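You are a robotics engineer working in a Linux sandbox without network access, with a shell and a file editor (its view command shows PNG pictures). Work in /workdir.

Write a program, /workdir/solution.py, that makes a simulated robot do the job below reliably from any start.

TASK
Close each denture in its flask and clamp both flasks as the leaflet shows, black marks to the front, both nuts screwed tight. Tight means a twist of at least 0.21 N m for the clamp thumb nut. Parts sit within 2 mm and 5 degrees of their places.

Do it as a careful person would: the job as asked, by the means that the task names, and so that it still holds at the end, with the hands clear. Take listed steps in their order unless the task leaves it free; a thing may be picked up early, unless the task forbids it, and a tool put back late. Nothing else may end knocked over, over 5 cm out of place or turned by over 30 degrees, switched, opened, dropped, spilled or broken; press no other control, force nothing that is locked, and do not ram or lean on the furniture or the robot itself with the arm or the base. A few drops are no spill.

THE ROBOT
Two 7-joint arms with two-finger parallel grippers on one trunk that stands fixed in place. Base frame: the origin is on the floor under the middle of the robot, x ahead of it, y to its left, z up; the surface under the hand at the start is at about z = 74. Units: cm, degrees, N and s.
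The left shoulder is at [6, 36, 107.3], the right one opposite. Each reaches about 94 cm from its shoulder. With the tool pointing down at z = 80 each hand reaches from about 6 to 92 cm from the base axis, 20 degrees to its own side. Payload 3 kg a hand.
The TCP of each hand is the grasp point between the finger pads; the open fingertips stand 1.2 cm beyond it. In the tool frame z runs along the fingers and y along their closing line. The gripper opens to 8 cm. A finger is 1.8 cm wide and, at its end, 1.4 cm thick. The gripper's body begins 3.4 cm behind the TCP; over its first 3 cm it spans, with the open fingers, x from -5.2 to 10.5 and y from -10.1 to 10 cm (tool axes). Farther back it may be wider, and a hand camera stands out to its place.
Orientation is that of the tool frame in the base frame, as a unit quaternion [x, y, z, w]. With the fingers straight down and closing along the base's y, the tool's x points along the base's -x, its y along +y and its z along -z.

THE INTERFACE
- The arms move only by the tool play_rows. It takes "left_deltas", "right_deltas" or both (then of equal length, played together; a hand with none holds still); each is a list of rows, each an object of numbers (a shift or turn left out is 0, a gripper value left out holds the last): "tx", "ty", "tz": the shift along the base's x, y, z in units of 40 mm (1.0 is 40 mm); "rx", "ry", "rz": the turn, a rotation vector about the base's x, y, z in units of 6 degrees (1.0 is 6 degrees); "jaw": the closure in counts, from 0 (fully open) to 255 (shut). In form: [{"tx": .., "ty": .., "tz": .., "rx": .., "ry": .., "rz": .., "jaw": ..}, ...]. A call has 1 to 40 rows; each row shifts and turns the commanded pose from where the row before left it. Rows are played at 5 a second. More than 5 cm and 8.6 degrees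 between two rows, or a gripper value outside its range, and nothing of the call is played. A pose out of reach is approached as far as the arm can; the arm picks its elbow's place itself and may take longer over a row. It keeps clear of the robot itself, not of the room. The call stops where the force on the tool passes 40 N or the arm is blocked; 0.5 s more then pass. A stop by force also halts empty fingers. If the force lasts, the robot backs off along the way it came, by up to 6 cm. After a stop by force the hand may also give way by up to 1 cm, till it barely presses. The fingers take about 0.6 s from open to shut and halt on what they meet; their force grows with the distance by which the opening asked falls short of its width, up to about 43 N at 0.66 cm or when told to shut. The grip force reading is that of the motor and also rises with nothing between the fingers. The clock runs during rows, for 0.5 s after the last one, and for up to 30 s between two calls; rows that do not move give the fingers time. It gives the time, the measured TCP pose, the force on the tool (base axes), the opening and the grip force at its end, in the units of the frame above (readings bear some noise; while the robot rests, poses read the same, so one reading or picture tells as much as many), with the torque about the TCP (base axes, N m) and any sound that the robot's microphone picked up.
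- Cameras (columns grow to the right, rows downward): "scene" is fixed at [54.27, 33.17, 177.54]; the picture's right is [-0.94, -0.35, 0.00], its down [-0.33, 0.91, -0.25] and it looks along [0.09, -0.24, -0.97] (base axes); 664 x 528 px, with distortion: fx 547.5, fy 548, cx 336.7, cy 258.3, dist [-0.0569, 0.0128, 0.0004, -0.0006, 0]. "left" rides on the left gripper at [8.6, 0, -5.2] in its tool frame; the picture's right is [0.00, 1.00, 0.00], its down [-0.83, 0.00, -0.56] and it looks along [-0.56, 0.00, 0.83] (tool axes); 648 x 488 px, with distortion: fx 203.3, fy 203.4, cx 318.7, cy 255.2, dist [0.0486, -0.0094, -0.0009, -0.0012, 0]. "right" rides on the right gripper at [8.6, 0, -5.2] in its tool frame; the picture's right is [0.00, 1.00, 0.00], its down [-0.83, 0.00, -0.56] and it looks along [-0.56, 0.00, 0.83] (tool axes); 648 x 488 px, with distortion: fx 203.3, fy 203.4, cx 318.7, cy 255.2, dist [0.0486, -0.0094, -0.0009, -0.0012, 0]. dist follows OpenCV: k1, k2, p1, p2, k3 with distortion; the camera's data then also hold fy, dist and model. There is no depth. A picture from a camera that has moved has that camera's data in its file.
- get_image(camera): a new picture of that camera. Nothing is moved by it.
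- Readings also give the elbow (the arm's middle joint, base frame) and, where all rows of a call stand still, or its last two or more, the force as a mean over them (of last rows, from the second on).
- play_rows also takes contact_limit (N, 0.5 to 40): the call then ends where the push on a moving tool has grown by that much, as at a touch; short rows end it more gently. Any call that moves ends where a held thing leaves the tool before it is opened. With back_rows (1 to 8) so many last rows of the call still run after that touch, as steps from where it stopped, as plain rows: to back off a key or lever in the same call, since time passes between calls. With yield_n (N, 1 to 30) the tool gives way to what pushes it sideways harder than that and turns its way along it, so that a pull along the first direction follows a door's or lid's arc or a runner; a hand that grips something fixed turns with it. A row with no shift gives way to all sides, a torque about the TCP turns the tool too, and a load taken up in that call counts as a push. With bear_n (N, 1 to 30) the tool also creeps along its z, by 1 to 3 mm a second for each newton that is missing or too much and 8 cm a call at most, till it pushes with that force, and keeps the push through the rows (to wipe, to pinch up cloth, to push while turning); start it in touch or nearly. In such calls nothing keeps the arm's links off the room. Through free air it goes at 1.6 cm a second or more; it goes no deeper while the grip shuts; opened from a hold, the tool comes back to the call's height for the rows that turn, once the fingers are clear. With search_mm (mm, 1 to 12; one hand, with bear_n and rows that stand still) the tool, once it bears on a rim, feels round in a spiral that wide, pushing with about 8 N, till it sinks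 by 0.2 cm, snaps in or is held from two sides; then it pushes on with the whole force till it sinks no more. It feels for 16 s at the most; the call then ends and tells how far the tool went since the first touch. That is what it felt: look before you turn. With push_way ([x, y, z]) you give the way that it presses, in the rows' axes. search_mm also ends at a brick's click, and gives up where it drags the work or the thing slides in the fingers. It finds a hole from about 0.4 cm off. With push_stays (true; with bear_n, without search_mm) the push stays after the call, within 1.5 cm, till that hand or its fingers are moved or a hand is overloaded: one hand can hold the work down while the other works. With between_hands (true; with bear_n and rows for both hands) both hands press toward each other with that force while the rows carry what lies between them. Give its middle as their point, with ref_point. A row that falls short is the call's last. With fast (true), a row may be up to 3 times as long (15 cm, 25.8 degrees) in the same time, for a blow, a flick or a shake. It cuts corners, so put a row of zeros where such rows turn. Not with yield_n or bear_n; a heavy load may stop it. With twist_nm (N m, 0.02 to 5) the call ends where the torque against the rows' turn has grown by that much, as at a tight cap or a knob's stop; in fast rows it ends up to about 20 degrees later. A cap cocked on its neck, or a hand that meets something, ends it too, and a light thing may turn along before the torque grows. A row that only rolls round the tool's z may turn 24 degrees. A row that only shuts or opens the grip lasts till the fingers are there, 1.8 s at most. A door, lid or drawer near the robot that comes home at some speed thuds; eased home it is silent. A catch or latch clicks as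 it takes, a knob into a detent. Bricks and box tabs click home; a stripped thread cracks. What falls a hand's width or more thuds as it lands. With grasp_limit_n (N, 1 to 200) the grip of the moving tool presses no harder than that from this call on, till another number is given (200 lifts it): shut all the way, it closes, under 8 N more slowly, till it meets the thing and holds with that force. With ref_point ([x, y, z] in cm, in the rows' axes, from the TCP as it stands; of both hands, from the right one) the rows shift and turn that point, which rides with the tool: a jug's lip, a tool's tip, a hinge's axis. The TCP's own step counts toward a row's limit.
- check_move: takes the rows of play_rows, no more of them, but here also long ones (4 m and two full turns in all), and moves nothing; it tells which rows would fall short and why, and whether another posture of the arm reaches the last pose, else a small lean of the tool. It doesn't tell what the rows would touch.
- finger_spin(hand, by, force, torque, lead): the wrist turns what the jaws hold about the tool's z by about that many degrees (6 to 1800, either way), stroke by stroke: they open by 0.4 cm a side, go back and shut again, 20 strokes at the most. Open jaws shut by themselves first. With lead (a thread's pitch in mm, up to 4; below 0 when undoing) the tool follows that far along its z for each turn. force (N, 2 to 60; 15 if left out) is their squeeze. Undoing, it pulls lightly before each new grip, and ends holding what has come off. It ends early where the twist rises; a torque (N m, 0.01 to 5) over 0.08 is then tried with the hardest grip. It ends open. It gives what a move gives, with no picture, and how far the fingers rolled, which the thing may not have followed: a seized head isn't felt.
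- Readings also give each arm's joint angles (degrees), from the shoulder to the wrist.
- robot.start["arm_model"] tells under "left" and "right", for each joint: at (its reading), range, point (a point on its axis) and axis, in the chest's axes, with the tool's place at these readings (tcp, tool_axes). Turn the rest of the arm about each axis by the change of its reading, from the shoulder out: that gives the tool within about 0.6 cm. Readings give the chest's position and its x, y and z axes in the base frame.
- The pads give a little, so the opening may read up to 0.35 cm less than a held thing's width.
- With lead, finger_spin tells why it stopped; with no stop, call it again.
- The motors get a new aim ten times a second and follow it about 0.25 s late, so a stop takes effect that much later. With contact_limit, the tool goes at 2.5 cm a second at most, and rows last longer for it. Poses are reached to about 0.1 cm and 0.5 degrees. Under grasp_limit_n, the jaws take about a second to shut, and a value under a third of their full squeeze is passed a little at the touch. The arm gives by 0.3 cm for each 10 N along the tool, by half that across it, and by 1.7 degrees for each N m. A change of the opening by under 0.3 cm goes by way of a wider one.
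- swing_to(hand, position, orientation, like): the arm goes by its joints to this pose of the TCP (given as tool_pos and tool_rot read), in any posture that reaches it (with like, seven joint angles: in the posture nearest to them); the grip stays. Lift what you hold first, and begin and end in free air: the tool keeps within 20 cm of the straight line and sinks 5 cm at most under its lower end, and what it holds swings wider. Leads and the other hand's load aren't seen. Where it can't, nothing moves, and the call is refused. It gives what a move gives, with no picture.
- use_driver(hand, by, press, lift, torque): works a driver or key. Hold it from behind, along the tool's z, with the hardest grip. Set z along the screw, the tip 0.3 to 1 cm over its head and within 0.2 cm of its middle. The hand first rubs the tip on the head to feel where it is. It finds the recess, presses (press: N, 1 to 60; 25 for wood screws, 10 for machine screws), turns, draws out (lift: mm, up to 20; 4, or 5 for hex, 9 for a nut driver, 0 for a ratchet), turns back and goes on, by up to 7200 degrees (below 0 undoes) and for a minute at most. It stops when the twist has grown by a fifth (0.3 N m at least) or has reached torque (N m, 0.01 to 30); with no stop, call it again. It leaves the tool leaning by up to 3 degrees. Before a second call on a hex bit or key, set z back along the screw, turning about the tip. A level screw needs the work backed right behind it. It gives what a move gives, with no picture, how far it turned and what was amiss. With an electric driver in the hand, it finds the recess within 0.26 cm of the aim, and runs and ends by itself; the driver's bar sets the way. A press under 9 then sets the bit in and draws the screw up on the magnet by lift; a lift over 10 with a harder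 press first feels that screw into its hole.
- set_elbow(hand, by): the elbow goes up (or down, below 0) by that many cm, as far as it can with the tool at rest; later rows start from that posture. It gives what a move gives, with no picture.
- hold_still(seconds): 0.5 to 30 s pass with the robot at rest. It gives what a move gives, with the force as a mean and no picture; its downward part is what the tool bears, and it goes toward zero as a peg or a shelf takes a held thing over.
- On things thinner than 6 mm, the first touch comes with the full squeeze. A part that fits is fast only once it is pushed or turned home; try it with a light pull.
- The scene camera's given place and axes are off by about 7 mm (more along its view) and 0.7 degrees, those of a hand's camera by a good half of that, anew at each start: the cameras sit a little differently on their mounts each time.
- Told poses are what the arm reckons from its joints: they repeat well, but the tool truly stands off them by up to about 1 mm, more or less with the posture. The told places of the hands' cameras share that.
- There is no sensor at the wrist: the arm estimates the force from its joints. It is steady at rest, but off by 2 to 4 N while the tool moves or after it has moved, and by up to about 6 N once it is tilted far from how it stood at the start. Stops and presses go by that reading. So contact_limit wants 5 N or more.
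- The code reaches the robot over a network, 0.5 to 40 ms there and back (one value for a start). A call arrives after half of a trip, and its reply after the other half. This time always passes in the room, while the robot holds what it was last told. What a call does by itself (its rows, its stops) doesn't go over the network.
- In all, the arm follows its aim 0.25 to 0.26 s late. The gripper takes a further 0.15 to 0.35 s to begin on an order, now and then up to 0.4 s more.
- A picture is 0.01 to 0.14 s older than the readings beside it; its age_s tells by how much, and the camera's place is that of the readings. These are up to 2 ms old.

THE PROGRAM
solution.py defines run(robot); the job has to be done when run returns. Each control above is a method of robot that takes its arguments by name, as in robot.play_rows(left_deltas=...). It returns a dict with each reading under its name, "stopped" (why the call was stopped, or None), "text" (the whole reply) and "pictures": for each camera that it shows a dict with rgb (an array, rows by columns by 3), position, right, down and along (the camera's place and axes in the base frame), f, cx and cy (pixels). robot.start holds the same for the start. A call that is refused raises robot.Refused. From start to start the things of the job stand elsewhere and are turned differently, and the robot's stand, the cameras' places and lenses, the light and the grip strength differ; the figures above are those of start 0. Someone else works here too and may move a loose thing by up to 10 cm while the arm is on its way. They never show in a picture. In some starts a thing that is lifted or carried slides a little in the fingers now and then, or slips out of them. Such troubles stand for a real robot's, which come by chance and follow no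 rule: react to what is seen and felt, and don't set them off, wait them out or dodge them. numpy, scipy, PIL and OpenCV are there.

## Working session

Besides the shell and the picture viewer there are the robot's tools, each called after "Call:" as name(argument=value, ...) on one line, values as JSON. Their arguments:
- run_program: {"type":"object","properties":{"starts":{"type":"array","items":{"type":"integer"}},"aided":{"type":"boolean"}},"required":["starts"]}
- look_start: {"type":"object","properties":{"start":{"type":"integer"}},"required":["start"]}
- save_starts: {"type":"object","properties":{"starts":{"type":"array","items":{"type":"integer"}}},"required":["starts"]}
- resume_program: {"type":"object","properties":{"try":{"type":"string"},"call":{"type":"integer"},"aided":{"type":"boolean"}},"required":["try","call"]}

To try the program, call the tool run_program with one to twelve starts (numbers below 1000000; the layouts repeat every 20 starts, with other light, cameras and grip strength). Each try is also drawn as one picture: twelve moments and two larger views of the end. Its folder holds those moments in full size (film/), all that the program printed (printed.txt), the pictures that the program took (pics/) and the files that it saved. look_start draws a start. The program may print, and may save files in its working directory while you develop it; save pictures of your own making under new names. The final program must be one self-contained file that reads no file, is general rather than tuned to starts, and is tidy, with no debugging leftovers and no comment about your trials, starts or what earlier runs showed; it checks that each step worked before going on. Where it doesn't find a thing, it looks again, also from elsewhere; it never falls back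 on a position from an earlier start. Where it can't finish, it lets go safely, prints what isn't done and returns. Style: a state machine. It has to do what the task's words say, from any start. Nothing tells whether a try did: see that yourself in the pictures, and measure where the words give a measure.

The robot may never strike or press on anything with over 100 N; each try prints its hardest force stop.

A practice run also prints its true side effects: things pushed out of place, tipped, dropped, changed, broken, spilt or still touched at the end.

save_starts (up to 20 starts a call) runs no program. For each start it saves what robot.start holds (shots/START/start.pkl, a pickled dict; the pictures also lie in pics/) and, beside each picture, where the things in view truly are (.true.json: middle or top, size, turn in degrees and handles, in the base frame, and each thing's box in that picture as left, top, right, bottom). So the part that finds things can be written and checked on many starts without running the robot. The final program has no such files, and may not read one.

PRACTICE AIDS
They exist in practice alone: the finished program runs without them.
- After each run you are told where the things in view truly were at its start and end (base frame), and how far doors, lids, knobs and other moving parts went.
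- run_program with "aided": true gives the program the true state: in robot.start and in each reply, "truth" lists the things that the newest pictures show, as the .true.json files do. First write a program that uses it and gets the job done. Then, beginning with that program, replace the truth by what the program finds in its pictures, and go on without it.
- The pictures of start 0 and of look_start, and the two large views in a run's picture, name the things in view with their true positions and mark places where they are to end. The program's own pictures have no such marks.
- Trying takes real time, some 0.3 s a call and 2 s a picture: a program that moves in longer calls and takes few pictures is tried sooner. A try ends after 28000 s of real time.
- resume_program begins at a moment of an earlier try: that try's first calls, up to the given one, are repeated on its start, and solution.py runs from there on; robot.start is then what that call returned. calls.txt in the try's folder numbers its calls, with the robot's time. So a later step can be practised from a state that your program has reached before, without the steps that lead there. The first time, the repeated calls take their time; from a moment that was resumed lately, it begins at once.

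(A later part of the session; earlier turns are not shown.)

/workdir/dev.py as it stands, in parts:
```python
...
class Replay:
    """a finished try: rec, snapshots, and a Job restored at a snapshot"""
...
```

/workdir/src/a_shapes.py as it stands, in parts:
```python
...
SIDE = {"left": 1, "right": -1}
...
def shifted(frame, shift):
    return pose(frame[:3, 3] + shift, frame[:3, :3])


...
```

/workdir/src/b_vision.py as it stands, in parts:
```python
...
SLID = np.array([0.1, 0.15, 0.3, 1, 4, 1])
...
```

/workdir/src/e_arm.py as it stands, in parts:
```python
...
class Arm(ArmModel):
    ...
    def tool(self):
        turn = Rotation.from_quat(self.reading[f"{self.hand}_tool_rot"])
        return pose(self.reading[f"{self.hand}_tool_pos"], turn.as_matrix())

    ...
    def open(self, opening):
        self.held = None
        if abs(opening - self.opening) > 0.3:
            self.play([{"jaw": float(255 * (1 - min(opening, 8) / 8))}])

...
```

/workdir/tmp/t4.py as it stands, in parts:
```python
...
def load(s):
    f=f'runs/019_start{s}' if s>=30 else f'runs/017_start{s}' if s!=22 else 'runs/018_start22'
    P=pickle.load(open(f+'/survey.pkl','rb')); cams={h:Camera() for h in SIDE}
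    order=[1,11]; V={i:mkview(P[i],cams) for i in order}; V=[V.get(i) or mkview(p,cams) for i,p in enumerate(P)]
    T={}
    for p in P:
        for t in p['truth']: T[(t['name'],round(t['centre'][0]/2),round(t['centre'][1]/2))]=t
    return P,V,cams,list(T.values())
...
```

```bash
cd /workdir && cat src/e_arm.py src/f_job.py
```

```text
# -------------------------------------------------------------------------------------------- arms

TOUCH_N, STROKE_N = 6, 32


class Setback(Exception):
    """A step didn't turn out as planned."""


def row(shift=(0, 0, 0), turn=(0, 0, 0)):
    return dict(zip(("tx", "ty", "tz", "rx", "ry", "rz"), [*np.divide(shift, 4).tolist(), *np.divide(turn, 6).tolist()]))


PAUSE = [row()] * 3


def step_between(start, goal):
    """Shift and rotation vector from one pose to another, in the base's axes."""
    return offset(start, goal).reshape(2, 3) @ start[:3, :3].T


def close_to(one, other, distance, angle):
    return np.all(np.linalg.norm(step_between(one, other), axis=1) < (distance, angle))


class Arm(ArmModel):
    """One arm with its gripper and camera, driven in terms of tool poses."""

    def __init__(self, robot, hand):
        super().__init__(hand, robot.start)
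        self.robot, self.hand, self.reading = robot, hand, robot.start
        self.camera = Camera()
        self.rest = pose((48, 40 * self.side, 104)) @ DOWN
        self.held = None    # the thing in the fingers
        self.hold = None    # its pose in the tool frame

    @property
    def tool(self):
        turn = Rotation.from_quat(self.reading[f"{self.hand}_tool_rot"])
        return pose(self.reading[f"{self.hand}_tool_pos"], turn.as_matrix())

    @property
    def opening(self):
        return self.reading[f"{self.hand}_width"]

    def rows(self, goals):
        return [row(*step_between(a, b)) for leg in itertools.pairwise([self.tool, *goals])
                for a, b in itertools.pairwise(self.route(*leg))]

    def call(self, rows, **options):
        self.reading = self.robot.play_rows(**{f"{self.hand}_deltas": rows}, **options)
        return self.reading["stopped"]

    def play(self, rows, **options):
        """Play rows and see that the load stays in the fingers; gives whether they ended at a touch."""
        for first in range(0, len(rows), 40):
            stopped = self.call(rows[first:first + 40], **options)
            if self.held and not self.holds():
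                raise Setback(f"the {self.held.name} isn't in the fingers as it should be")
            if stopped and "as was asked" not in stopped:
                raise Setback(f"the {self.hand} arm {stopped}")
            if stopped:
                return True
        return False

    def can_move(self, *goals):
        """Whether the robot itself reckons that it gets to the last of some poses by way of the others."""
        rows = [row(*step_between(a, b)) for leg in itertools.pairwise([self.tool, *goals])
                for a, b in itertools.pairwise(self.route(*leg, step=20, turn=30))]
        text = self.robot.check_move(**{f"{self.hand}_deltas": rows})["text"]
        return not text.partition(" (")[0].endswith(f" {len(rows)}")

    def move(self, *goals):
        self.play(self.rows(goals))
        if not close_to(self.tool, goals[-1], 1, 5):
            raise Setback(f"the {self.hand} arm didn't get there")

    def trim(self, goal):
        """Go to a pose and steer out what is left of the error."""
        self.move(goal)
        for _ in range(6):
            error = step_between(self.tool, goal)
            wide = np.abs(error) > [(0.04, 0.04, 0.2), (0.4, 0.4, 0.25)]
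            if not wide.any():
                break
            self.play([row(*(0.6 * error * wide))])
        if not close_to(self.tool, goal, 0.3, 2):
            raise Setback(f"the {self.hand} arm doesn't reach")

    def feel(self, shift, step=0.15, limit=TOUCH_N):
        """Shift the tool gently; gives whether it touched something on the way."""
        count = int(np.linalg.norm(shift) / step) + 1
        return self.play([row(shift / count)] * count, contact_limit=limit)

    def lower(self, z, step=0.15, limit=TOUCH_N):
        return self.feel((z - self.tool[2, 3]) * UP, step, limit)

    def search(self):
        """Bear down lightly and feel round till the held part sinks."""
        self.call(PAUSE, bear_n=8, search_mm=5, push_way=[0, 0, -1])

    def rise(self, height):
        count = int(height / 1.5) + 1
        self.play([row(UP * height / count)] * count)

    def open(self, opening):
        self.held = None
        if abs(opening - self.opening) > 0.3:
            self.play([{"jaw": float(255 * (1 - min(opening, 8) / 8))}])

    def grip(self, thing):
        """Shut the fingers on a thing at its known pose."""
        self.held, self.hold = thing, inverse(self.tool) @ thing.pose
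        self.play([{"jaw": 255}], grasp_limit_n=thing.shape.squeeze)

    def holds(self):
        """Whether the fingers' opening fits the thing that should be in them."""
        return bool(self.held) and abs(self.opening - 2 * self.held.shape.half[1]) < 0.5

    def release(self):
        self.open(self.opening + 1.2)

    def look(self):
        self.play(PAUSE)
        picture = self.robot.get_image(camera=self.hand)["pictures"][self.hand]
        return View(picture, self.camera, self.tool, self.opening)

    def spin(self, angle):
        """Screw on the nut between the fingers; gives whether it got tight."""
        self.held = None
        self.reading = self.robot.finger_spin(hand=self.hand, by=angle, force=15, torque=NUT_TORQUE, lead=10 * THREAD_PITCH * np.sign(angle).item())
        return "rose to the torque" in self.reading["text"]


# ----------------------------------------------------------------------------------- state machine

# Where a hand looks from in a survey: x, y out to its own side from the base, yaw and pitch.
STATIONS = ((62, 8, 0, 0), (62, 28, 0, 0), (79, 24, 0, 0), (64, 4, 0, -25), (64, 20, -90, 0), (72, 2, -90, 0), (75, 7, -180, 0))
MEETING = (54, 0, 100)    # where the hands pass a part between them
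MOST_SETBACKS = 20
MOST_MOVES = 10     # of any one part


class Job:
    """The state machine: each state is a method that does one step, checks it and returns the next state."""

    def __init__(self, robot):
        self.robot = robot
        self.arms = [Arm(robot, hand) for hand in SIDE]
        self.scene = Scene()
        self.planner = Planner(self.scene, self.arms)
        self.plan = None
        self.waiting = []       # parts that a parked one must leave room for
        self.seat = None        # of the part being placed, in the base's frame
        self.tight = []         # nuts that were found tight since any last turned
        self.unsure = False     # whether things may have moved unseen
        self.tries = Counter()

    def run(self):
        state = self.survey
        while state:
            try:
                state = state()
            except (Setback, self.robot.Refused) as setback:
                print(f"Setback: {setback}")
                state = None if state == self.finish else self.recover if self.may("setback", MOST_SETBACKS) else self.finish
        if self.scene.todo():
            print("Not done: not in the clamp are", ", ".join(part.name for part in self.scene.todo()))
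        print("Both flasks are closed and clamped." if len(self.tight) >= 3 else "Not done: the nuts aren't both tight.")

    # Helpers of the states

    def may(self, step, most):
        self.tries[step] += 1
        return self.tries[step] <= most

    def other(self, arm):
        return self.arms[arm is self.arms[0]]

    def withdraw(self, arm):
        if not close_to(arm.tool, arm.rest, 1, 5):
            arm.move(*self.planner.way(arm, arm.rest))

    def travel(self, arm, goal):
        self.withdraw(self.other(arm))
        arm.move(*self.planner.way(arm, goal))
        if not close_to(arm.tool, goal, 0.2, 1):
            arm.move(goal)

    def look_from(self, arm, tool):
        self.travel(arm, tool)
        return arm.look()

    def measure_hold(self, arm, view):
        arm.hold = self.scene.measure_hold(arm.held, arm.tool, arm.hold, view)

    def measure_base(self, views, height):
        if not self.scene.measure_base(views, height):
            raise Setback("the clamp base isn't where it was")

    def let_go(self, arm):
        """Open a hand that had a load; if it is the one that bears it, first lower that till it rests on something."""
        part, arm.held = arm.held, None
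        if arm is self.plan.arm:
            part.pose = None
            if arm.opening > 0.5:
                arm.lower(TABLE_Z, 0.3, 2 * TOUCH_N)
        arm.release()

    # States

    def survey(self):
        """Look over the board with both hands and find all that is loose; look from elsewhere if something is missing."""
        scene, views, again = self.scene, [], self.tries["search"]
        aside = bool(again) * (3 * direction(120 * again) + 2 * UP)
        for arm, (x, y, yaw, pitch) in itertools.product(self.arms, STATIONS):
            middle = 0 if scene.base.pose is None else scene.base.pose[1, 3]
            station = pose(aside + (x, middle + arm.side * y, CLEAR_Z)) @ attitude(arm.side * yaw, pitch)
            self.travel(arm, arm.reachable(station))
            arm.open(8)
            views.append(arm.look())
            if scene.base.pose is None:
                scene.spot_base(views)
        missing = scene.find_parts(views) if scene.find_clamp(views) else [scene.base]
        if missing:
            print("Not found:", ", ".join(thing.name for thing in missing))
            needed = scene.base in missing or scene.todo()[0] in missing
            if self.may("search", 3 if needed else 1):
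                return self.survey
            if needed:
                return self.finish
        self.tries["search"], self.unsure = 0, False
        return self.choose

    def choose(self):
        """Plan for the leaflet's next part; while the base is still light, first fetch those that it shuts in."""
        scene, planner, todo, loose = self.scene, self.planner, self.scene.todo(), self.scene.loose()
        if self.unsure or todo[:1] != loose[:1]:
            return self.survey
        if not todo:
            return self.tighten
        if scene.seated(todo[0]):
            todo[0].placed = True
            return self.choose
        stranded = planner.stranded(loose if todo == scene.parts else loose[:1])
        self.waiting = stranded or loose[:1]
        planner.lane = [scene.base.pose, scene.home] if scene.aside.any() else []
        if stranded:
            plan = planner.first_fetch(stranded[0])
        elif scene.aside.any():
            plan = planner.first_slide(planner.slides([-scene.aside @ scene.base.pose[:3, 0]]))
        else:
            plan = planner.first_move(loose[0], set(loose), direct=False)
        if not plan:
            planner.refused.clear()
            raise Setback(f"there is no way to get at the {self.waiting[0].name}")
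        self.plan = plan
        self.withdraw(self.other(plan.arm))
        if not plan.arm.can_move(*planner.way(plan.arm, plan.tool), plan.tool):
            planner.refused.append(plan)
            return self.choose if self.may("plan", 200) else self.finish
        return self.slide_base if plan.part is scene.base else self.approach

    def slide_base(self):
        """Push the base along the board with a fingertip: out of the way, or back to its place."""
        scene, arm = self.scene, self.plan.arm
        if not self.may(scene.base, MOST_MOVES):
            return self.finish
        home, stroke = scene.home, (self.plan.end - self.plan.tool)[:3, 3]
        self.travel(arm, shifted(self.plan.tool, 4.5 * UP))
        arm.open(self.plan.opening)
        self.stroke()
        scene.move_base(shifted(scene.base.pose, (arm.tool - self.plan.tool)[:3, 3]))
        arm.move(shifted(arm.tool, 3 * UP), shifted(arm.tool, 10 * UP - 2 * unit(stroke)))
        there = scene.measure_base([arm.look()])
        scene.aside = (scene.base.pose - home)[:3, 3] * (abs(within(scene.base.pose, home[:3, 3])[0]) > 1.5)
        if not there:
            raise Setback("the clamp base isn't where it was pushed to")
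        return self.choose

    def approach(self):
        """Look at the part from close by; plan anew if it isn't where it was."""
        plan, part, arm = self.plan, self.plan.part, self.plan.arm
        if not self.may(part, MOST_MOVES):
            return self.finish
        if plan.direct and part.shape.mark_z and part.front < 2 and self.may((part, "front"), 2):
            return self.find_front
        self.travel(arm, shifted(plan.tool, 4.5 * UP))
        arm.open(plan.opening)
        before, view = part.pose, arm.look()
        if not self.scene.refine(part, [view]):
            raise Setback(f"the {part.name} isn't where it was")
        if not part.shape.symmetry:
            part.pose = part.pose @ level(0, 0, 0, -offset(before, part.pose)[5])
        if not close_to(before, part.pose, 0.5, 5):
            return self.choose
        plan.tool = part.pose @ inverse(before) @ plan.tool
        return self.grasp if plan.end is None else self.pull

    def find_front(self):
        """Look at a long side of a flask part, to see whether it bears the black mark."""
        part, obstacles = self.plan.part, self.planner.obstacles(self.plan.part)
        turns = np.roll((90, -90, 50, -50, 130, -130), 1 - self.tries[part, "front"])
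        for height, turn, arm in itertools.product((6, 10, 14), turns, (self.plan.arm, self.other(self.plan.arm))):
            tool = pose(part.middle + height * UP) @ attitude(heading(part.pose[:3, 0]) + turn)
            if arm.reaches(tool, 0.2) and not arm.hits(tool, 8.0, obstacles, 1.0):
                self.scene.orient(part, [self.look_from(arm, tool)])
                break
        return self.choose

    def reach_down(self):
        plan, arm = self.plan, self.plan.arm
        self.planner.refused.append(plan)
        arm.trim(shifted(plan.tool, 2.4 * UP))
        arm.lower(plan.tool[2, 3], 0.3)
        if not close_to(arm.tool, plan.tool, 0.3, 2):
            raise Setback(f"the fingers didn't get down to the {plan.part.name}")
        if plan.direct:
            self.planner.refused.pop()

    def stroke(self):
        """Move a fingertip along the planned line, and ease it off what it has moved."""
        arm, shift = self.plan.arm, (self.plan.end - self.plan.tool)[:3, 3]
        self.reach_down()
        arm.feel(shift, 0.3, STROKE_N)
        arm.play([row(-0.8 * unit(shift))])

    def find_again(self, arm, part):
        if not self.scene.find(part, Overhead([arm.look()], part.middle[:2] - 16, part.middle[:2] + 16)):
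            raise Setback(f"the {part.name} isn't to be seen where it was left")

    def pull(self):
        """Hook a fingertip behind the part and draw it nearer."""
        self.stroke()
        self.plan.arm.rise(6)
        self.find_again(self.plan.arm, self.plan.part)
        return self.choose

    def grasp(self):
        """Grip the part, lift it a little and see how it sits in the fingers."""
        part, arm = self.plan.part, self.plan.arm
        self.reach_down()
        arm.grip(part)
        arm.rise(2)
        self.measure_hold(arm, arm.look())
        return self.hand_over if part.toppled else self.place if self.plan.direct else self.park

    def hand_over(self):
        """Right a toppled part: hold it out to the other hand, which takes it from its proper top."""
        part, shape, giver, taker = self.plan.part, self.plan.part.shape, self.plan.arm, self.other(self.plan.arm)
        giving, taking = (attitude(-90 * arm.side, tilt(shape.righting) / 2) for arm in (giver, taker))
        giver.hold = aligned(giver.hold, DOWN)
        self.measure_hold(giver, self.look_from(giver, pose(MEETING) @ giving @ DOWN @ inverse(giver.hold)))
        free_end = -np.sign(inverse(giver.hold)[0, 3])
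        taking = shifted(taking, carry(part.pose, np.multiply(shape.handle, (free_end, 1, 1))))
        taker.open(2 * shape.half[1] + 2)
        taker.move(taking @ pose((0, 0, -14)))
        taker.trim(taking @ pose((0, 0, -3)))
        if taker.feel(3 * taking[:3, 2], 0.3, 2 * TOUCH_N):
            raise Setback("the hands met")
        taker.grip(part)
        self.plan.arm, taker.hold, part.shape = taker, taker.hold @ shape.righting, shape.upright
        giver.release()
        giver.move(giver.tool @ pose((0, 0, -10)))
        self.measure_hold(taker, self.look_from(taker, pose(MEETING) @ attitude(-90 * taker.side)))
        return self.park

    def park(self):
        """Set the held part down where it is in nobody's way and can be grasped for its seat."""
        part, arm = self.plan.part, self.plan.arm
        where = self.planner.parking(arm, [other for other in self.waiting if other is not part])
        if where is None:
            self.let_go(arm)
            return self.survey
        tool = where @ inverse(arm.hold)
        self.travel(arm, shifted(tool, 1.5 * UP))
        arm.lower(tool[2, 3] - 1)
        arm.release()
        part.pose = where
        arm.rise(4)
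        if not self.scene.refine(part, [arm.look()]) or tilt(part.pose) > 5:
            self.find_again(arm, part)
        return self.choose

    def place(self):
        """Line the part up with the clamp by a picture of both, and lower it till it touches."""
        part, arm, base = self.plan.part, self.plan.arm, self.scene.base
        placing = self.planner.placing(arm, part, arm.hold, self.planner.obstacles(part))
        if not placing:
            return self.park
        _, seat, goal = placing
        view = self.look_from(arm, self.planner.entry(part, seat, goal @ inverse(arm.hold))[0])
        self.seat, goal = inverse(base.pose) @ seat, inverse(base.pose) @ goal
        self.measure_hold(arm, view)
        self.measure_base([view], part.pose[2, 3] - BOARD_Z)
        tool = base.pose @ goal @ inverse(arm.hold)
        front, over = self.planner.entry(part, seat, tool)
        if not close_to(front, arm.tool, 0.4, 3) and self.may((part, "line up"), 5):
            return self.place
        arm.move(front)
        if arm.feel(over[:3, 3] - front[:3, 3], 0.5):
            raise Setback("the hand met something on its way into the clamp")
        arm.trim(over)
        arm.lower(tool[2, 3] - 0.6)
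        for _ in range(2):
            before = arm.tool[2, 3]
            if before > tool[2, 3] + 0.4 * part.shape.sinks:
                arm.search()
            if not tool[2, 3] + part.shape.sinks < arm.tool[2, 3] < before - 0.2:
                break
            arm.lower(tool[2, 3] - 0.6)
        if arm.tool[2, 3] < tool[2, 3] + 0.6 * part.shape.sinks:
            return self.start_nut if part.shape is NUT else self.release
        arm.rise(over[2, 3] - arm.tool[2, 3])
        arm.move(front)
        self.tries[part, "seat"] += 1
        if self.tries[part, "seat"] % 3:
            return self.place
        part.front = 0.0
        return self.park

    def release(self):
        """Let go of the seated part."""
        self.plan.arm.release()
        return self.check

    def start_nut(self):
        """Give the nut its first turn on the post."""
        self.plan.arm.spin(360)
        self.seat = shifted(self.seat, -THREAD_PITCH * UP)
        return self.check

    def check(self):
        """Draw the hand out of the clamp and see that the part sits in its place."""
        scene, part, arm = self.scene, self.plan.part, self.plan.arm
        part.pose, part.placed = scene.base.pose @ self.seat, True
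        arm.rise(part.shape.height + 1.2)
        views = [arm.look()]
        if part.shape.symmetry:
            arm.move(shifted(arm.tool, -6 * scene.base.pose[:3, 1]))
            views.append(arm.look())
        self.measure_base(views, self.seat[2, 3])
        fit({part: LOOSE}, views, scene.known(part), NEARBY[1:])
        if support(part, views, scene.known(part))["all"] < 0.4 or not scene.seated(part):
            raise Setback(f"the {part.name} doesn't seem to sit in its place")
        return self.choose

    def tighten(self):
        """Screw the nuts down in turn, so that the bar stays level, till both are on their springs and turn no more."""
        scene, nut = self.scene, self.scene.parts[-1 - self.tries["spin"] % 2]
        if not self.may("spin", 30):
            return self.finish
        arm = min(self.arms, key=lambda arm: arm.stretch(pose(nut.middle) @ DOWN))
        grip = pose(1.5 * UP) @ attitude(heading(nut.middle - arm.shoulder) - 45 * arm.side + 60)
        self.travel(arm, shifted(grip, nut.pose[:3, 3] + 3 * UP))
        arm.open(4.6)
        view = arm.look()
        self.measure_base([view], POST_TOP)
        scene.measure_nut(nut, view)
        arm.trim(shifted(grip, nut.pose[:3, 3] + 2 * UP))
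        arm.lower(nut.pose[2, 3] + 1.5, 0.3)
        before = arm.tool[2, 3]
        tight = arm.spin(600)
        nut.pose = shifted(nut.pose, (arm.tool[2, 3] - before) * UP)
        if tight and nut.pose[2, 3] > BOARD_Z + scene.seat_height(nut) + 0.35:
            arm.spin(-180)    # it has jammed on the thread
            tight = False
        self.tight = self.tight + [nut] if tight else []
        arm.rise(3)
        return self.finish if len(self.tight) >= 3 else self.tighten

    def recover(self):
        """Set down whatever is still held, then look at everything anew."""
        self.unsure = True
        for arm in self.arms:
            arm.call(PAUSE)
            if arm.held and not (arm is self.plan.arm and arm.holds()):
                self.let_go(arm)
        return self.park if any(arm.held for arm in self.arms) else self.survey

    def finish(self):
        """Let go of everything and take the hands away."""
        for arm in sorted(self.arms, key=lambda arm: bool(self.plan) and arm is self.plan.arm):
            if arm.held:
                self.let_go(arm)
            self.withdraw(arm)


def run(robot):
    Job(robot).run()
```

```bash
cd /workdir && cat src/z_debug.py; cat build resume; cat dev.py; cat tmp/ed.py; cat tmp/acc.py tmp/rel.py
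```

```text
# ---- development only
import pickle as _pk, time as _tm, traceback as _tb
np.set_printoptions(precision=2, suppress=True, linewidth=200)
_LOG = []; _REC = []; _TRUTH = []; _SNAP = []; _J = []; _SEEN = {}
def _log(*a): _LOG.append(f"{len(_REC):4d} " + " ".join(str(x) for x in a))
def _tname(p): return {'yellow spring': 'yellow clamp spring', 'black nut': 'clamp thumb nut', 'clamp base': 'flask clamp base'}.get(p.name, p.name)
def _err(p):
    ts = [t for t in _TRUTH if t['name'] == _tname(p)]
    if not ts or p.pose is None: return ''
    t = min(ts, key=lambda t: np.linalg.norm(t['centre'] - p.middle))
    a = wrapped(heading(p.pose[:3, 0]) - t['yaw']) * bool(p.shape.symmetry)
    h = POST_TOP if p.shape is BASE else p.shape.height + (.6 if p.shape.mark_z else 0)
    return f"ERR {carry(p.pose, [0, 0, h / 2]) - t['centre']} yaw {a:.1f} tilt {tilt(p.pose):.1f}/{t.get('tilt')} true {t['centre']}"
class _Proxy:
    def __init__(s, r): s.r = r; s.start = r.start; s.Refused = r.Refused
    def __getattr__(s, n):
        def f(**k):
            try: o = getattr(s.r, n)(**k)
            except s.Refused as e: _REC.append((n, k, str(e))); _log('REFUSED', e); raise
            d = dict(o); d['pictures'] = {c: {a: b for a, b in p.items() if a != 'rgb'} for c, p in o.get('pictures', {}).items()}
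            _REC.append((n, k, d))
            if n == 'get_image' and o.get('truth') is not None: 
                busy = [_tname(j.plan.part) for j in _J if j.plan and j.plan.part.pose is not None and (j.plan.arm.held or j.plan.part.placed)] + ['flask clamp base']
                for t in o['truth']:
                    old = _SEEN.setdefault(t['name'], [])
                    if all(np.linalg.norm(np.subtract(t['centre'], c)) > .7 for c in old):
                        if len(old) >= (2 if 'clamp' in t['name'] else 1) and t['name'] not in busy and 'shirt' not in t['name'] and _SNAP[-1][1] not in ('park', 'pull'): _log('MOVED', t['name'], old[-2:], '->', t['centre'])
                        old.append(t['centre'])
                _TRUTH[:] = o['truth']
            if n == 'check_move' and 'short' in o['text']: _log('  check', len(next(iter(k.values()))), o['text'][:260])
            extra = [l for l in o['text'].split('\n') if not l.startswith(('time_s', 'left', 'right', 'chest')) and not l.startswith('stop' if n == 'play_rows' else 'stops')]
            if extra and n in ('play_rows', 'finger_spin'): _log('  ', n, str(extra)[:260])
            return o
        return f
def _wrap(cls, name, after=None, before=None):
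    g = getattr(cls, name)
    def f(s, *a, **k):
        if before: before(s, *a)
        o = g(s, *a, **k)
        if after: after(s, o, *a)
        return o
    f.__name__ = name; setattr(cls, name, f)
def _desc(pl):
    if pl is None: return 'NONE'
    p = pl.part; g = inverse(p.pose) @ pl.tool
    e = Rotation.from_matrix((pl.tool @ inverse(DOWN))[:3, :3]).as_euler('ZXY', degrees=True).round()
    return f"{p.name} {p.middle.round(1)} c{pl.cost:.0f} {pl.arm.hand} {'' if pl.end is None else 'PULL' + str((pl.end - pl.tool)[:2, 3].round(1))} yrp{e} {g[:3, 3].round(1)} o{pl.opening:.1f} {[b.name for b in pl.blockers]} {'direct' * pl.direct} f{p.front:.1f}"
def _state(j):
    sc = j.scene; ix = lambda p: None if p is None else -1 if p is sc.base else sc.parts.index(p)
    return dict(things=[(t.pose, t.placed, t.front) for t in (sc.board, sc.base, *sc.parts)], toppled=[i for i, p in enumerate(sc.parts) if p.toppled], arms=[(a.camera.pose, a.camera.grey, ix(a.held), a.hold, a.reading and {k: v for k, v in a.reading.items() if k not in ('pictures',)}) for a in j.arms],
                plan=j.plan and (ix(j.plan.part), j.arms.index(j.plan.arm), j.plan.tool, j.plan.opening, j.plan.end, j.plan.direct), seat=j.seat, aside=sc.aside)
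for _n, _f in list(vars(Job).items()):
    if callable(_f) and _f.__code__.co_argcount == 1 and _f.__doc__ and _n not in ('run', 'stroke'):
        _wrap(Job, _n, before=lambda s, n=_n: (_log(n, f'cpu{_tm.process_time():.0f}') if n in ('survey', 'recover', 'finish', 'slide_base', 'park', 'pull', 'find_front', 'hand_over') else 0, _SNAP.append((len(_REC), n, _state(s)))))
_wrap(Job, 'choose', lambda s, o: _log('CHOOSE', _desc(s.plan), '->', o.__name__))
_wrap(Job, 'survey', lambda s, o: [_log('MISSING' if p.pose is None else 'TOPPLED' if p.toppled else '   ', p.name, _err(p), f'{p.front:.1f}') for p in (s.scene.base, *s.scene.todo())])
_wrap(Job, 'approach', lambda s, o: _log('  seen', _err(s.plan.part)))
_wrap(Job, 'measure_hold', lambda s, o, arm, v: _log('  hold', arm.hold[:3, 3], f'pitch {tilt(DOWN @ arm.hold):.1f} w{arm.opening} s{support(arm.held, [v], s.scene.known(arm.held))["all"]:.2f}', _err(arm.held)))
_wrap(Scene, 'measure_base', lambda s, o, *a: _log(f'  base s{support(s.base, a[0], s.known(s.base))["all"]:.2f}', _err(s.base)))
_wrap(Arm, 'lower', lambda s, o, z, *a: _log(f'  lower touch={o} above={s.tool[2, 3] - z:.2f} F={s.reading[s.hand + "_contact_force"]}'))
_wrap(Arm, 'search', lambda s, o: _log('  SEARCH', s.reading['stopped']))
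_wrap(Arm, 'look', lambda s, o: (_SNAP.append((len(_REC), 'look ' + s.hand, _state(_J[0]))), setattr(s, '_view', o)))
def _check(s, o=None):
    p = s.plan.part; _log('  CHECK', p.name, offset(s.scene.base.pose @ s.seat, p.pose), f's{support(p, [s.plan.arm._view], s.scene.known(p))["all"]:.2f}', _err(p))
_wrap(Job, 'check', _check)
_wrap(Scene, 'measure_nut', lambda s, o, n, v: _log('     nut', _err(n)))
_init = Setback.__init__
Setback.__init__ = lambda s, m: (_log('SETBACK', m), _check(_J[0]) if 'sit in' in m else 0, _init(s, m))[2]
_RESUME = None; _MAIN = Job.run
def run(robot):
    if _RESUME: robot.start.update(_pk.loads(bytes.fromhex(_START)))
    job = Job(_Proxy(robot)); _J[:] = [job]
    if _RESUME:
        name, st = _pk.loads(bytes.fromhex(_RESUME)); sc = job.scene; th = lambda i: None if i is None else sc.base if i < 0 else sc.parts[i]
        for t, v in zip((sc.board, sc.base, *sc.parts), st['things']): t.pose, t.placed, t.front = v
        for a, (cp, g, h, hold, r) in zip(job.arms, st['arms']): a.camera.pose, a.camera.grey, a.held, a.hold, a.reading = cp, g, th(h), hold, r
        if st['plan']: i, a, t, o, e, d = st['plan']; job.plan = Plan(0, th(i), job.arms[a], t, o, e, direct=d)
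        for i in st.get('toppled', ()): sc.parts[i].shape = TOPPLED[sc.parts[i].shape]
        job.seat = st['seat']; sc.aside = st.get('aside', sc.aside)
        job.survey = lambda: (delattr(job, 'survey'), getattr(job, name))[1]
    try: _MAIN(job)
    except Exception as e: print('CRASH', e); _log(_tb.format_exc())
    _log(f'end cpu{_tm.process_time():.0f}')
    open('log.txt', 'w').write('\n'.join(_LOG) + '\n'); _pk.dump((_REC, _SNAP), open('rec.pkl', 'wb'))
#!/bin/bash
# build        -> with debug wrapper;  build final -> without;  extra python lines can be given in $EXTRA
cd /workdir
if [ "$1" = final ]; then cat src/[a-y]_*.py > solution.py; else cat src/[a-z]_*.py > solution.py; echo "$EXTRA" >> solution.py; fi
python3 -c "import ast;ast.parse(open('solution.py').read())" && wc -l solution.py
#!/bin/bash
# resume RUN N [state] : debug build that starts from the snapshot after N calls
cd /workdir; ./build >/dev/null
./py - "$@" >> solution.py <<'P'
import sys,glob,pickle
d=sorted(glob.glob('/workdir/runs/'+sys.argv[1]))[-1]; n=int(sys.argv[2]); rec,snaps=pickle.load(open(d+'/rec.pkl','rb'))
c=[x for x in snaps if x[0]==n]; want=sys.argv[3] if len(sys.argv)>3 else None
k,name,st=([x for x in c if x[1]==want] or c)[-1]
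s=pickle.load(open('/workdir/shots/0/start.pkl','rb'))
for a in st['arms']: a[4].pop('truth',0); a[4].pop('text',0); a[4].pop('arm_model',0)
print(f"_RESUME = '{pickle.dumps((want or name,st)).hex()}'\n_START = '{pickle.dumps({'arm_model':s['arm_model']}).hex()}'")
print(d,k,want or name,file=sys.stderr)
P
"""offline helpers"""
import glob, pickle, time, sys
for f in sorted(glob.glob('/workdir/src/[a-y]_*.py')): exec(compile(open(f).read(),f,'exec'))
np.set_printoptions(precision=2,suppress=True,linewidth=200)
def mkview(p,cams,h=None):
    h=h or p['hand']; r=p['read']
    return View(p,cams[h],pose(r[h+'_tool_pos'],Rotation.from_quat(r[h+'_tool_rot']).as_matrix()),r[h+'_width'])
def draw(items,out='tmp/a.png',cols=4,S=280,scene=()):
    ims=[]
    for t,v in items:
        m=Match(t,v,scene,2.5)
        if not m.usable: continue
        uv=v.project(carry(t.pose,m.points)); c=(uv.min(0)+uv.max(0))/2; h=(uv.max(0)-uv.min(0)).max()/2+10; k=S/2/h
        A=np.array([[-k,0,S/2+k*c[0]],[0,-k,S/2+k*c[1]]]); im=cv2.warpAffine(v.picture['rgb'][:,:,::-1].copy(),A,(S,S),flags=cv2.INTER_CUBIC)
        for p,w,e in zip(uv,m.weights,m.misses): cv2.circle(im,tuple(np.round(A@[*p,1]).astype(int)),1,(0,255,0) if w>.5 and abs(e)<1 else (255,0,255),-1)
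        ims.append(im)
    while len(ims)%cols: ims.append(ims[0]*0)
    cv2.imwrite(out,np.vstack([np.hstack(ims[i:i+cols]) for i in range(0,len(ims),cols)]))
def rd(d): return {str(k):round(float(v),2) for k,v in sorted(d.items())}

class Replay:
    """a finished try: rec, snapshots, and a Job restored at a snapshot"""
    def __init__(s,d):
        s.d=glob.glob('/workdir/runs/'+d)[0]; s.rec,s.snaps=pickle.load(open(s.d+'/rec.pkl','rb'))
        s.start=pickle.load(open('/workdir/shots/0/start.pkl','rb')); s.Refused=KeyError
    def picture(s,n):
        name,k,o=s.rec[n-1]; c=k['camera']; p=dict(o['pictures'][c]); p['rgb']=cv2.imread(sorted(glob.glob(f'{s.d}/pics/*_{c}.png'))[-1-sum(r[0]=='get_image' and r[1]['camera']==c for r in s.rec[n:])])[:,:,::-1].copy(); p['truth']=o.get('truth'); return p
    def job(s,n,name=None):
        k,name,st=[x for x in s.snaps if x[0]==n and (name is None or x[1].startswith(name))][0]
        j=Job(s); sc=j.scene; th=lambda i:None if i is None else sc.base if i<0 else sc.parts[i]
        for t,v in zip((sc.board,sc.base,*sc.parts),st['things']): t.pose,t.placed,t.front=v
        for a,(cp,g,h,hold,r) in zip(j.arms,st['arms']): a.camera.pose,a.camera.grey,a.held,a.hold,a.reading=cp,g,th(h),hold,r
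        if st['plan']: i,a,t,o,e,d=st['plan']; j.plan=Plan(0,th(i),j.arms[a],t,o,e,direct=d)
        for i in st.get('toppled',()): sc.parts[i].shape=TOPPLED[sc.parts[i].shape]
        j.seat=st['seat']; sc.aside=st.get('aside',sc.aside)
        if name.startswith('look'):
            j.arm=a=[a for a in j.arms if a.hand==name[5:]][0]; j.view=View(s.picture(n),a.camera,a.tool,a.opening)
        return j
    def looks(s):
        out=[]; state=None
        for n,name,st in s.snaps:
            if name.startswith('look'): out.append((n,state))
            else: state=name
        return out
    def show(s,a,b):
        for i in range(a,min(b,len(s.rec))+1):
            n,k,o=s.rec[i-1]
            if n in('get_image','check_move') or isinstance(o,str): print(i,n); continue
            h=k.get('hand') or [x for x in k if 'deltas' in x][0][:-7]
            e=(Rotation.from_quat(o[h+'_tool_rot'])*Rotation.from_quat([0,1,0,0]).inv()).as_euler('ZXY',degrees=True).round(1)
            print(i,h[0],len(k.get(h+'_deltas',[])),o['time_s'],o[h+'_tool_pos'],e,o[h+'_contact_force'],o[h+'_moment'],o[h+'_width'],'STOP'*bool(o['stopped']))

def after(R,n):
    """the Job state at the first snapshot after look n"""
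    i=[i for i,x in enumerate(R.snaps) if x[0]==n and x[1].startswith('look')][0]
    k,name,_=R.snaps[i+1]; return R.job(k,name)
def frames(items,out='tmp/a.png',cols=3,box=(150,100,490,400),k=1.5,gain=1):
    """items: (view,[things],label) -> fixed crops, upright"""
    ims=[]
    for v,ts,label in items:
        x0,y0,x1,y1=box; A=np.array([[-k,0,k*x1],[0,-k,k*y1]],float); im=cv2.warpAffine(np.clip(v.picture['rgb'][:,:,::-1]*float(gain),0,255).astype(np.uint8),A,(int(k*(x1-x0)),int(k*(y1-y0))),flags=cv2.INTER_CUBIC)
        for t in ts:
            m=Match(t,v,(),2.5)
            if m.usable:
                for p,w,e in zip(v.project(carry(t.pose,m.points)),m.weights,m.misses): cv2.circle(im,tuple(np.round(A@[*p,1]).astype(int)),1,(0,255,0) if w>.5 and abs(e)<1 else (255,0,255),-1)
        cv2.putText(im,str(label),(4,16),0,.55,(0,255,255),1); ims.append(im)
    while len(ims)%cols: ims.append(ims[0]*0)
    cv2.imwrite(out,np.vstack([np.hstack(ims[i:i+cols]) for i in range(0,len(ims),cols)]))
def ed(f,*pairs):
    import glob
    f=glob.glob(f'/workdir/src/{f}_*.py')[0]; s=open(f).read()
    for a,b in zip(pairs[::2],pairs[1::2]):
        if isinstance(a,tuple):
            i=s.index(a[0]); j=s.index(a[1],i+1) if a[1] else len(s); s=s[:i]+b+s[j:]
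        else:
            assert s.count(a)==1,(s.count(a),a); s=s.replace(a,b)
    open(f,'w').write(s)
from tmp.held import *
from collections import defaultdict
def report(globs,refit=False,verbose=True):
  D=defaultdict(list)
  for j in cases(globs,('grasp','place') if refit else ('place',)):
    p=j.plan.part; arm=j.arm; sc=j.scene
    if refit:
        if j.state=='place' and last[0]==p.name: arm.hold=last[1]
        try: j.measure_hold(arm,j.view)
        except Setback: continue
        last=p.name,arm.hold
        if j.state=='grasp': continue
        p.pose=arm.tool@arm.hold; sc.measure_base([j.view],p.pose[2,3]-BOARD_Z)
    else:
        a=after(j.R,j.n); p.pose=arm.tool@a.plan.arm.hold; sc.move_base(a.scene.base.pose)
    t=tr(p,j.view); b=tr(sc.base,j.view)
    if not t or not b: continue
    ep=mid(p)-t['centre']; eb=mid(sc.base)-b['centre']; e=ep-eb*[1,1,0]
    ax=unit(arm.tool[:3,0]*[1,1,0]); lat=np.cross(ax,UP)
    row=[e@ax,e@lat,e[2],ep@ax,eb@ax,wrapped(2*(heading(p.pose[:3,0])-t['yaw']-heading(sc.base.pose[:3,0])+b['yaw']))/2*bool(p.shape.symmetry),e[0]]
    D[p.name.split()[-1]].append(row)
    if verbose and np.abs(e).max()>.19: print(j.tag,p.name,np.array(row),round(support(p,[j.view],sc.known(p))['all'],2))
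  print('rel: toward-cam, lateral, z | part, base toward-cam | yaw | world x')
  for k,v in D.items(): print(k.ljust(8),len(v),np.median(v,0),np.std(v,0))
if __name__=='__main__': report(sys.argv[2:],int(sys.argv[1]))
from tmp.held import *
from collections import defaultdict
D=defaultdict(list)
for j in cases(sys.argv[1:],('place',)):
    p=j.plan.part; sc=j.scene; arm=j.arm; below=[q for q in sc.clamp() if q.kind.mark_z]
    if not below or not p.shape.symmetry: continue
    b=below[-1]; j.measure_hold(arm,j.view); sc.measure_base([j.view],p.pose[2,3]-BOARD_Z)
    tp,tb=tr(p,j.view),tr(b,j.view)
    if not tp or not tb: continue
    ax=unit(arm.tool[:3,0]*[1,1,0]); F=np.array([ax,[1,0,0]])
    def err(t,T): return np.r_[F@(mid(t)-T['centre']),wrapped(2*(heading(t.pose[:3,0])-T['yaw']))/2]
    ep=err(p,tp); chk=err(b,tb); b.pose=sc.base.pose@level(0,0,sc.seat_height(b),0); nom=err(b,tb)
    fit({b:np.array([.3,.3,.05,.2,.2,1])},[j.view],sc.known(b),(4,3,2,2)); own=err(b,tb)
    D[p.name.split()[-1]].append(np.r_[ep-nom,ep-chk,ep-own,support(b,[j.view],sc.known(b))['all']])
    if p.shape is DENTURE: print(j.tag,D['denture'][-1])
for k,v in D.items(): print(k.ljust(8),len(v),np.mean(v,0),'rms',np.sqrt(np.mean(np.square(v),0))[:9])
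```

```bash
cd /workdir && cat tmp/held.py; cat lg ev py; ls runs | tail -50 | tr '\n' ' '; df -h . | tail -1
```

```text
from dev import *
def tname(p): return {'yellow spring': 'yellow clamp spring', 'black nut': 'clamp thumb nut', 'clamp base': 'flask clamp base'}.get(p.name, p.name)
def mid(p): return carry(p.pose,UP*(POST_TOP if p.shape is BASE else p.shape.height+(.6 if p.shape.mark_z else 0))/2)
def tr(p,v):
    ts=[t for t in v.picture['truth'] or [] if t['name']==tname(p)]
    return min(ts,key=lambda t:np.linalg.norm(t['centre']-p.middle)) if ts else None
def cases(globs,states=('grasp','place')):
    for g in globs:
        for d in sorted(glob.glob('runs/'+g)):
            R=Replay(d[5:])
            for n,s in R.looks():
                if s in states:
                    j=R.job(n,'look'); j.tag=f'{d[5:8]}_{d[14:]}:{n}'; j.state=s; j.R=R; j.n=n; yield j
if __name__=='__main__':
    for j in cases(['028_start[02]','030_*']):
        p=j.plan.part; p.pose=j.arm.tool@j.arm.hold; t=tr(p,j.view)
        if j.state=='grasp': h0=j.arm.hold; last=np.zeros(3)
        p.pose=j.arm.tool@h0
        if t:
            d=(t['centre']-mid(p))@j.arm.tool[:3,:3]
            if np.abs(d-last).max()>.28 or abs(t['tilt']-tilt(p.pose))>3: print(j.tag,j.state,p.name,d,'tilt',t['tilt'],round(tilt(p.pose)),'w',j.arm.opening,'gf',j.arm.reading[j.arm.hand+'_grip_force'])
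            last=d
#!/bin/bash
# lg [glob] [width] : terse log of a try
cd /workdir; d=$(ls -d runs/${1:-*} | tail -1)
grep -v "^ *[0-9]*     " $d/log.txt | grep -vE "touch=False above=-?0.[01]|seen ERR| base s0.[6-9]" | sed -E 's/ true \[.*//; s/  +/ /g; s/flask //; s/F=.*//; s/-> approach//' | cut -c1-${2:-170}
#!/bin/bash
# ev glob : only the notable events of tries
cd /workdir; for d in runs/$1; do echo "== $d"; grep -E "SETBACK|MISSING|TOPPLED|REFUSED|MOVED|SEARCH|first touch|Error|File|out of reach|  check|PULL|end cpu|base s0.[0-5]|hold.* s0.[0-5]|CHECK.* s0.[0-5]" $d/log.txt | sed -E 's/ true \[.*//; s/  +/ /g; s/flask //; s/F=.*//; s/-> approach//; s/stopped in row . \(\w+ hand\): //; s/; the commanded.*//; s/, or is held from two sides//; s/play_rows .*first touch/ went/' | cut -c1-${2:-150}; done
#!/bin/bash
cd /workdir; PYTHONPATH=/workdir:$PYTHONPATH OMP_NUM_THREADS=1 OPENBLAS_NUM_THREADS=1 exec python3 "$@"
012_start15 013_start15 014_start15 015_start8 016_start8 017_start20 017_start21 017_start22 017_start23 017_start24 017_start25 017_start26 017_start27 017_start28 017_start29 018_start22 019_start30 019_start31 019_start32 019_start33 019_start34 019_start35 019_start36 019_start37 019_start38 019_start39 020_start18 020_start2 021_start2 022_start2 023_start2 024_start2 025_start2 026_start0 026_start2 027_start2 028_start0 028_start2 028_start3 028_start4 029_start2 030_start0 030_start1 030_start13 030_start14 030_start3 030_start4 030_start7 030_start8 031_start13 /dev/vda        252G  3.2G   79G   4% /
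```

```bash
cd /workdir && cat > tmp/a.py <<'E'
from tmp.ed import ed
ed('c', """        guesses += [(shifted(square, slide * down + x * tool[:3, 0]), SLID, 0.08 + abs(x) / 5)
                    for slide in (0, 0.35, 0.7, 1.05) for x in (-0.5, 0, 0.5)]
""", """        guesses += [(shifted(square, slide * down), SLID, 0.08) for slide in (0.35, 0.7, 1.05)]
""")
E
./py tmp/a.py; time ./py tmp/acc.py 1 '028_start[02]' '030_*' '031*'; ./py tmp/held.py | cut -c1-120
```

```text
030_0:134 pink denture [ 0.21  0.02  0.09  0.11 -0.1  -0.6   0.02] 0.65
031_13:330 red denture [-0.12  0.03 -0.28 -0.26 -0.14 -0.2  -0.04] 0.87
rel: toward-cam, lateral, z | part, base toward-cam | yaw | world x
bottom   19 [-0.05 -0.01 -0.07 -0.09 -0.02  0.19 -0.  ] [0.03 0.04 0.04 0.04 0.04 0.27 0.04]
denture  15 [ 0.05  0.02 -0.03  0.   -0.04  0.02  0.02] [0.07 0.03 0.08 0.1  0.07 0.5  0.04]
ring     18 [-0.01  0.02  0.01 -0.03 -0.02  0.14 -0.  ] [0.05 0.03 0.04 0.08 0.05 0.34 0.03]
cover    15 [-0.04  0.03 -0.02 -0.06 -0.02  0.1  -0.01] [0.05 0.05 0.04 0.06 0.06 0.32 0.05]
bar      10 [ 0.06 -0.01  0.09  0.04 -0.04  0.81 -0.01] [0.05 0.09 0.04 0.06 0.05 0.55 0.09]
spring   11 [-0.02  0.02  0.01 -0.    0.04  0.   -0.02] [0.07 0.05 0.04 0.09 0.06 0.   0.06]
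nut      10 [-0.01  0.01 -0.01 -0.02  0.04  0.    0.03] [0.05 0.04 0.03 0.07 0.08 0.   0.03]
028_2:472 grasp yellow spring [-0.09 -0.11  0.11] tilt 0 4 w 1.63 gf 18.3
028_2:475 place yellow spring [-0.08 -0.07  0.14] tilt 4 0 w 1.63 gf 18.3
030_1:338 grasp silver flask cover [ 0.23 -0.01 -0.03] tilt 0 4 w 5.78 gf 27.6
030_13:193 place brass flask ring [-0.   -0.05  0.65] tilt 7 7 w 5.77 gf 38.1
030_13:221 grasp brass flask cover [-0.03  0.04 -0.03] tilt 0 4 w 5.77 gf 37.3
030_13:269 grasp silver flask bottom [-0.02 -0.02  0.01] tilt 0 9 w 5.85 gf 38.0
030_13:357 place silver flask bottom [-0.03 -0.04  0.66] tilt 7 7 w 5.77 gf 37.5
030_13:386 place silver flask bottom [0.01 0.02 0.96] tilt 3 4 w 5.77 gf 37.1
030_14:354 grasp silver flask bottom [-0.17  0.06  0.02] tilt 0 9 w 5.92 gf 32.0
030_3:91 grasp blue press bar [ 0.13 -1.81  1.63] tilt 10 4 w 0.0 gf 16.2
030_3:498 grasp blue press bar [ 0.09 -0.01  0.38] tilt 7 0 w 4.79 gf 20.2
real	1m14.255s
user	1m13.956s
sys	0m0.160s
```

```bash
cd /workdir && cat > tmp/q.py <<'E'
from dev import *
for g in sys.argv[1:]:
  for d in sorted(glob.glob('runs/'+g)):
    R=Replay(d[5:])
    for h in SIDE:
        Q=np.array([o[h+'_joint angles']+o[h+'_tool_pos'] for n,k,o in R.rec if isinstance(o,dict) and h+'_joint angles' in o])
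        print(d[5:],h[0],'min',Q[:,:7].min(0).round(),'max',Q[:,:7].max(0).round(),'end',Q[-1,:7].round())
E
./py tmp/q.py '030_start[0137]' '031*'; ./py - <<'E'
import pickle,glob,numpy as np
for i in range(0,40,3):
    try: s=pickle.load(open(f'/workdir/shots/{i}/start.pkl','rb'))
    except Exception as e: continue
    print(i,s['left_tool_pos'],s['left_joint angles'],s['right_tool_pos'],s['right_joint angles'],s['chest position'])
E
```

```text
030_start0 l min [ -50.  -21.   -1.   44.  -57.   19. -162.] max [ 26.  78.  57. 145.  47.  88.  95.] end [ -8. -20.   3. 145.   1.  55.  -6.]
030_start0 r min [ -26.  -20.   -9.   45.  -32.   22. -145.] max [ 29.  74.  36. 145.   5.  92. 101.] end [ -2. -19.  -3. 144.  -1.  56.  -5.]
030_start1 l min [ -27.  -21.   -7.   42. -139.    1. -160.] max [ 34.  79.  38. 145.   9.  86.  50.] end [  0. -20.  -5. 145.  -2.  55.  -4.]
030_start1 r min [ -41.  -24.   -6.   38.  -57.   11. -161.] max [ 25.  83.  58. 145.  27.  97.  96.] end [-17. -20.  12. 145.   5.  55. -10.]
030_start3 l min [ -25.  -21.  -14.   40.  -33.   14. -181.] max [ 33.  86.  34. 145.  15.  94.  89.] end [-10. -20.   4. 145.   2.  55.  -7.]
030_start3 r min [ -43.  -24.   -4.   49.  -49.   22. -145.] max [ 20.  76.  44. 145.  31.  92. 105.] end [ -2. -20.  -3. 144.  -1.  55.  -5.]
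030_start7 l min [ -47.  -26.    0.   45.  -63.    9. -180.] max [ 33.  78.  49. 145.  19.  88.  37.] end [ -8. -20.   2. 145.   1.  55.  -7.]
030_start7 r min [  -9.  -30.  -49.   53.  -27.   20. -144.] max [ 49.  69.  34. 145.  31.  92.  74.] end [ 47. -30. -49. 143. -26.  60.  15.]
031_start13 l min [-164.  -92.    7.   39.  -42.    2. -210.] max [ 10.  64. 164. 144.  72. 100.  88.] end [-79. -51.  64. 141.  47.  74. -42.]
031_start13 r min [-139.  -74.   12.   37.  -53.   28. -164.] max [ 20.  76. 142. 144.  85. 105. 111.] end [-46. -25.  39. 144.  19.  57. -20.]
0 [50.87, 21.63, 106.62] [10.8, -12.8, 6.7, 133.6, 1.7, 59.1, 16.4] [54.2, -15.1, 102.13] [17.0, -0.5, 6.4, 126.9, 0.1, 53.7, 23.4] [0.01, -0.01, 107.28]
3 [60.54, 16.21, 109.02] [12.9, 4.8, 7.2, 109.6, -0.6, 65.7, 20.4] [59.26, -27.82, 108.2] [5.2, -2.0, 3.5, 119.3, 0.1, 62.6, 8.6] [-0.01, -0.01, 107.31]
6 [53.69, 37.44, 107.86] [-1.9, -12.3, 0.2, 131.3, 0.0, 61.0, -1.7] [54.18, -12.48, 109.14] [18.6, -2.8, 7.3, 118.7, 0.4, 64.1, 25.7] [0.01, 0.01, 107.3]
9 [54.67, 22.35, 102.48] [8.2, -4.1, 7.4, 130.6, 0.7, 53.4, 15.1] [58.19, -24.97, 108.47] [7.0, -3.0, 4.9, 120.0, 0.3, 62.9, 11.7] [0.01, -0.0, 107.31]
12 [63.3, 22.72, 105.57] [7.1, 7.7, 6.1, 111.1, -1.0, 61.3, 13.7] [54.8, -30.53, 105.69] [3.0, -8.7, 3.3, 130.7, 0.6, 58.0, 5.9] [-0.02, 0.0, 107.32]
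15 [48.99, 24.5, 110.27] [7.1, -19.3, 7.3, 134.4, 2.6, 64.9, 12.8] [56.26, -18.53, 104.97] [15.0, -1.3, 4.2, 123.3, 0.1, 58.0, 19.1] [-0.0, 0.0, 107.29]
18 [51.38, 27.14, 109.33] [6.1, -15.7, 4.6, 132.4, 1.4, 63.2, 9.9] [47.43, -20.72, 105.28] [11.3, -17.1, 8.6, 139.8, 3.0, 57.2, 17.9] [0.01, -0.02, 107.3]
```

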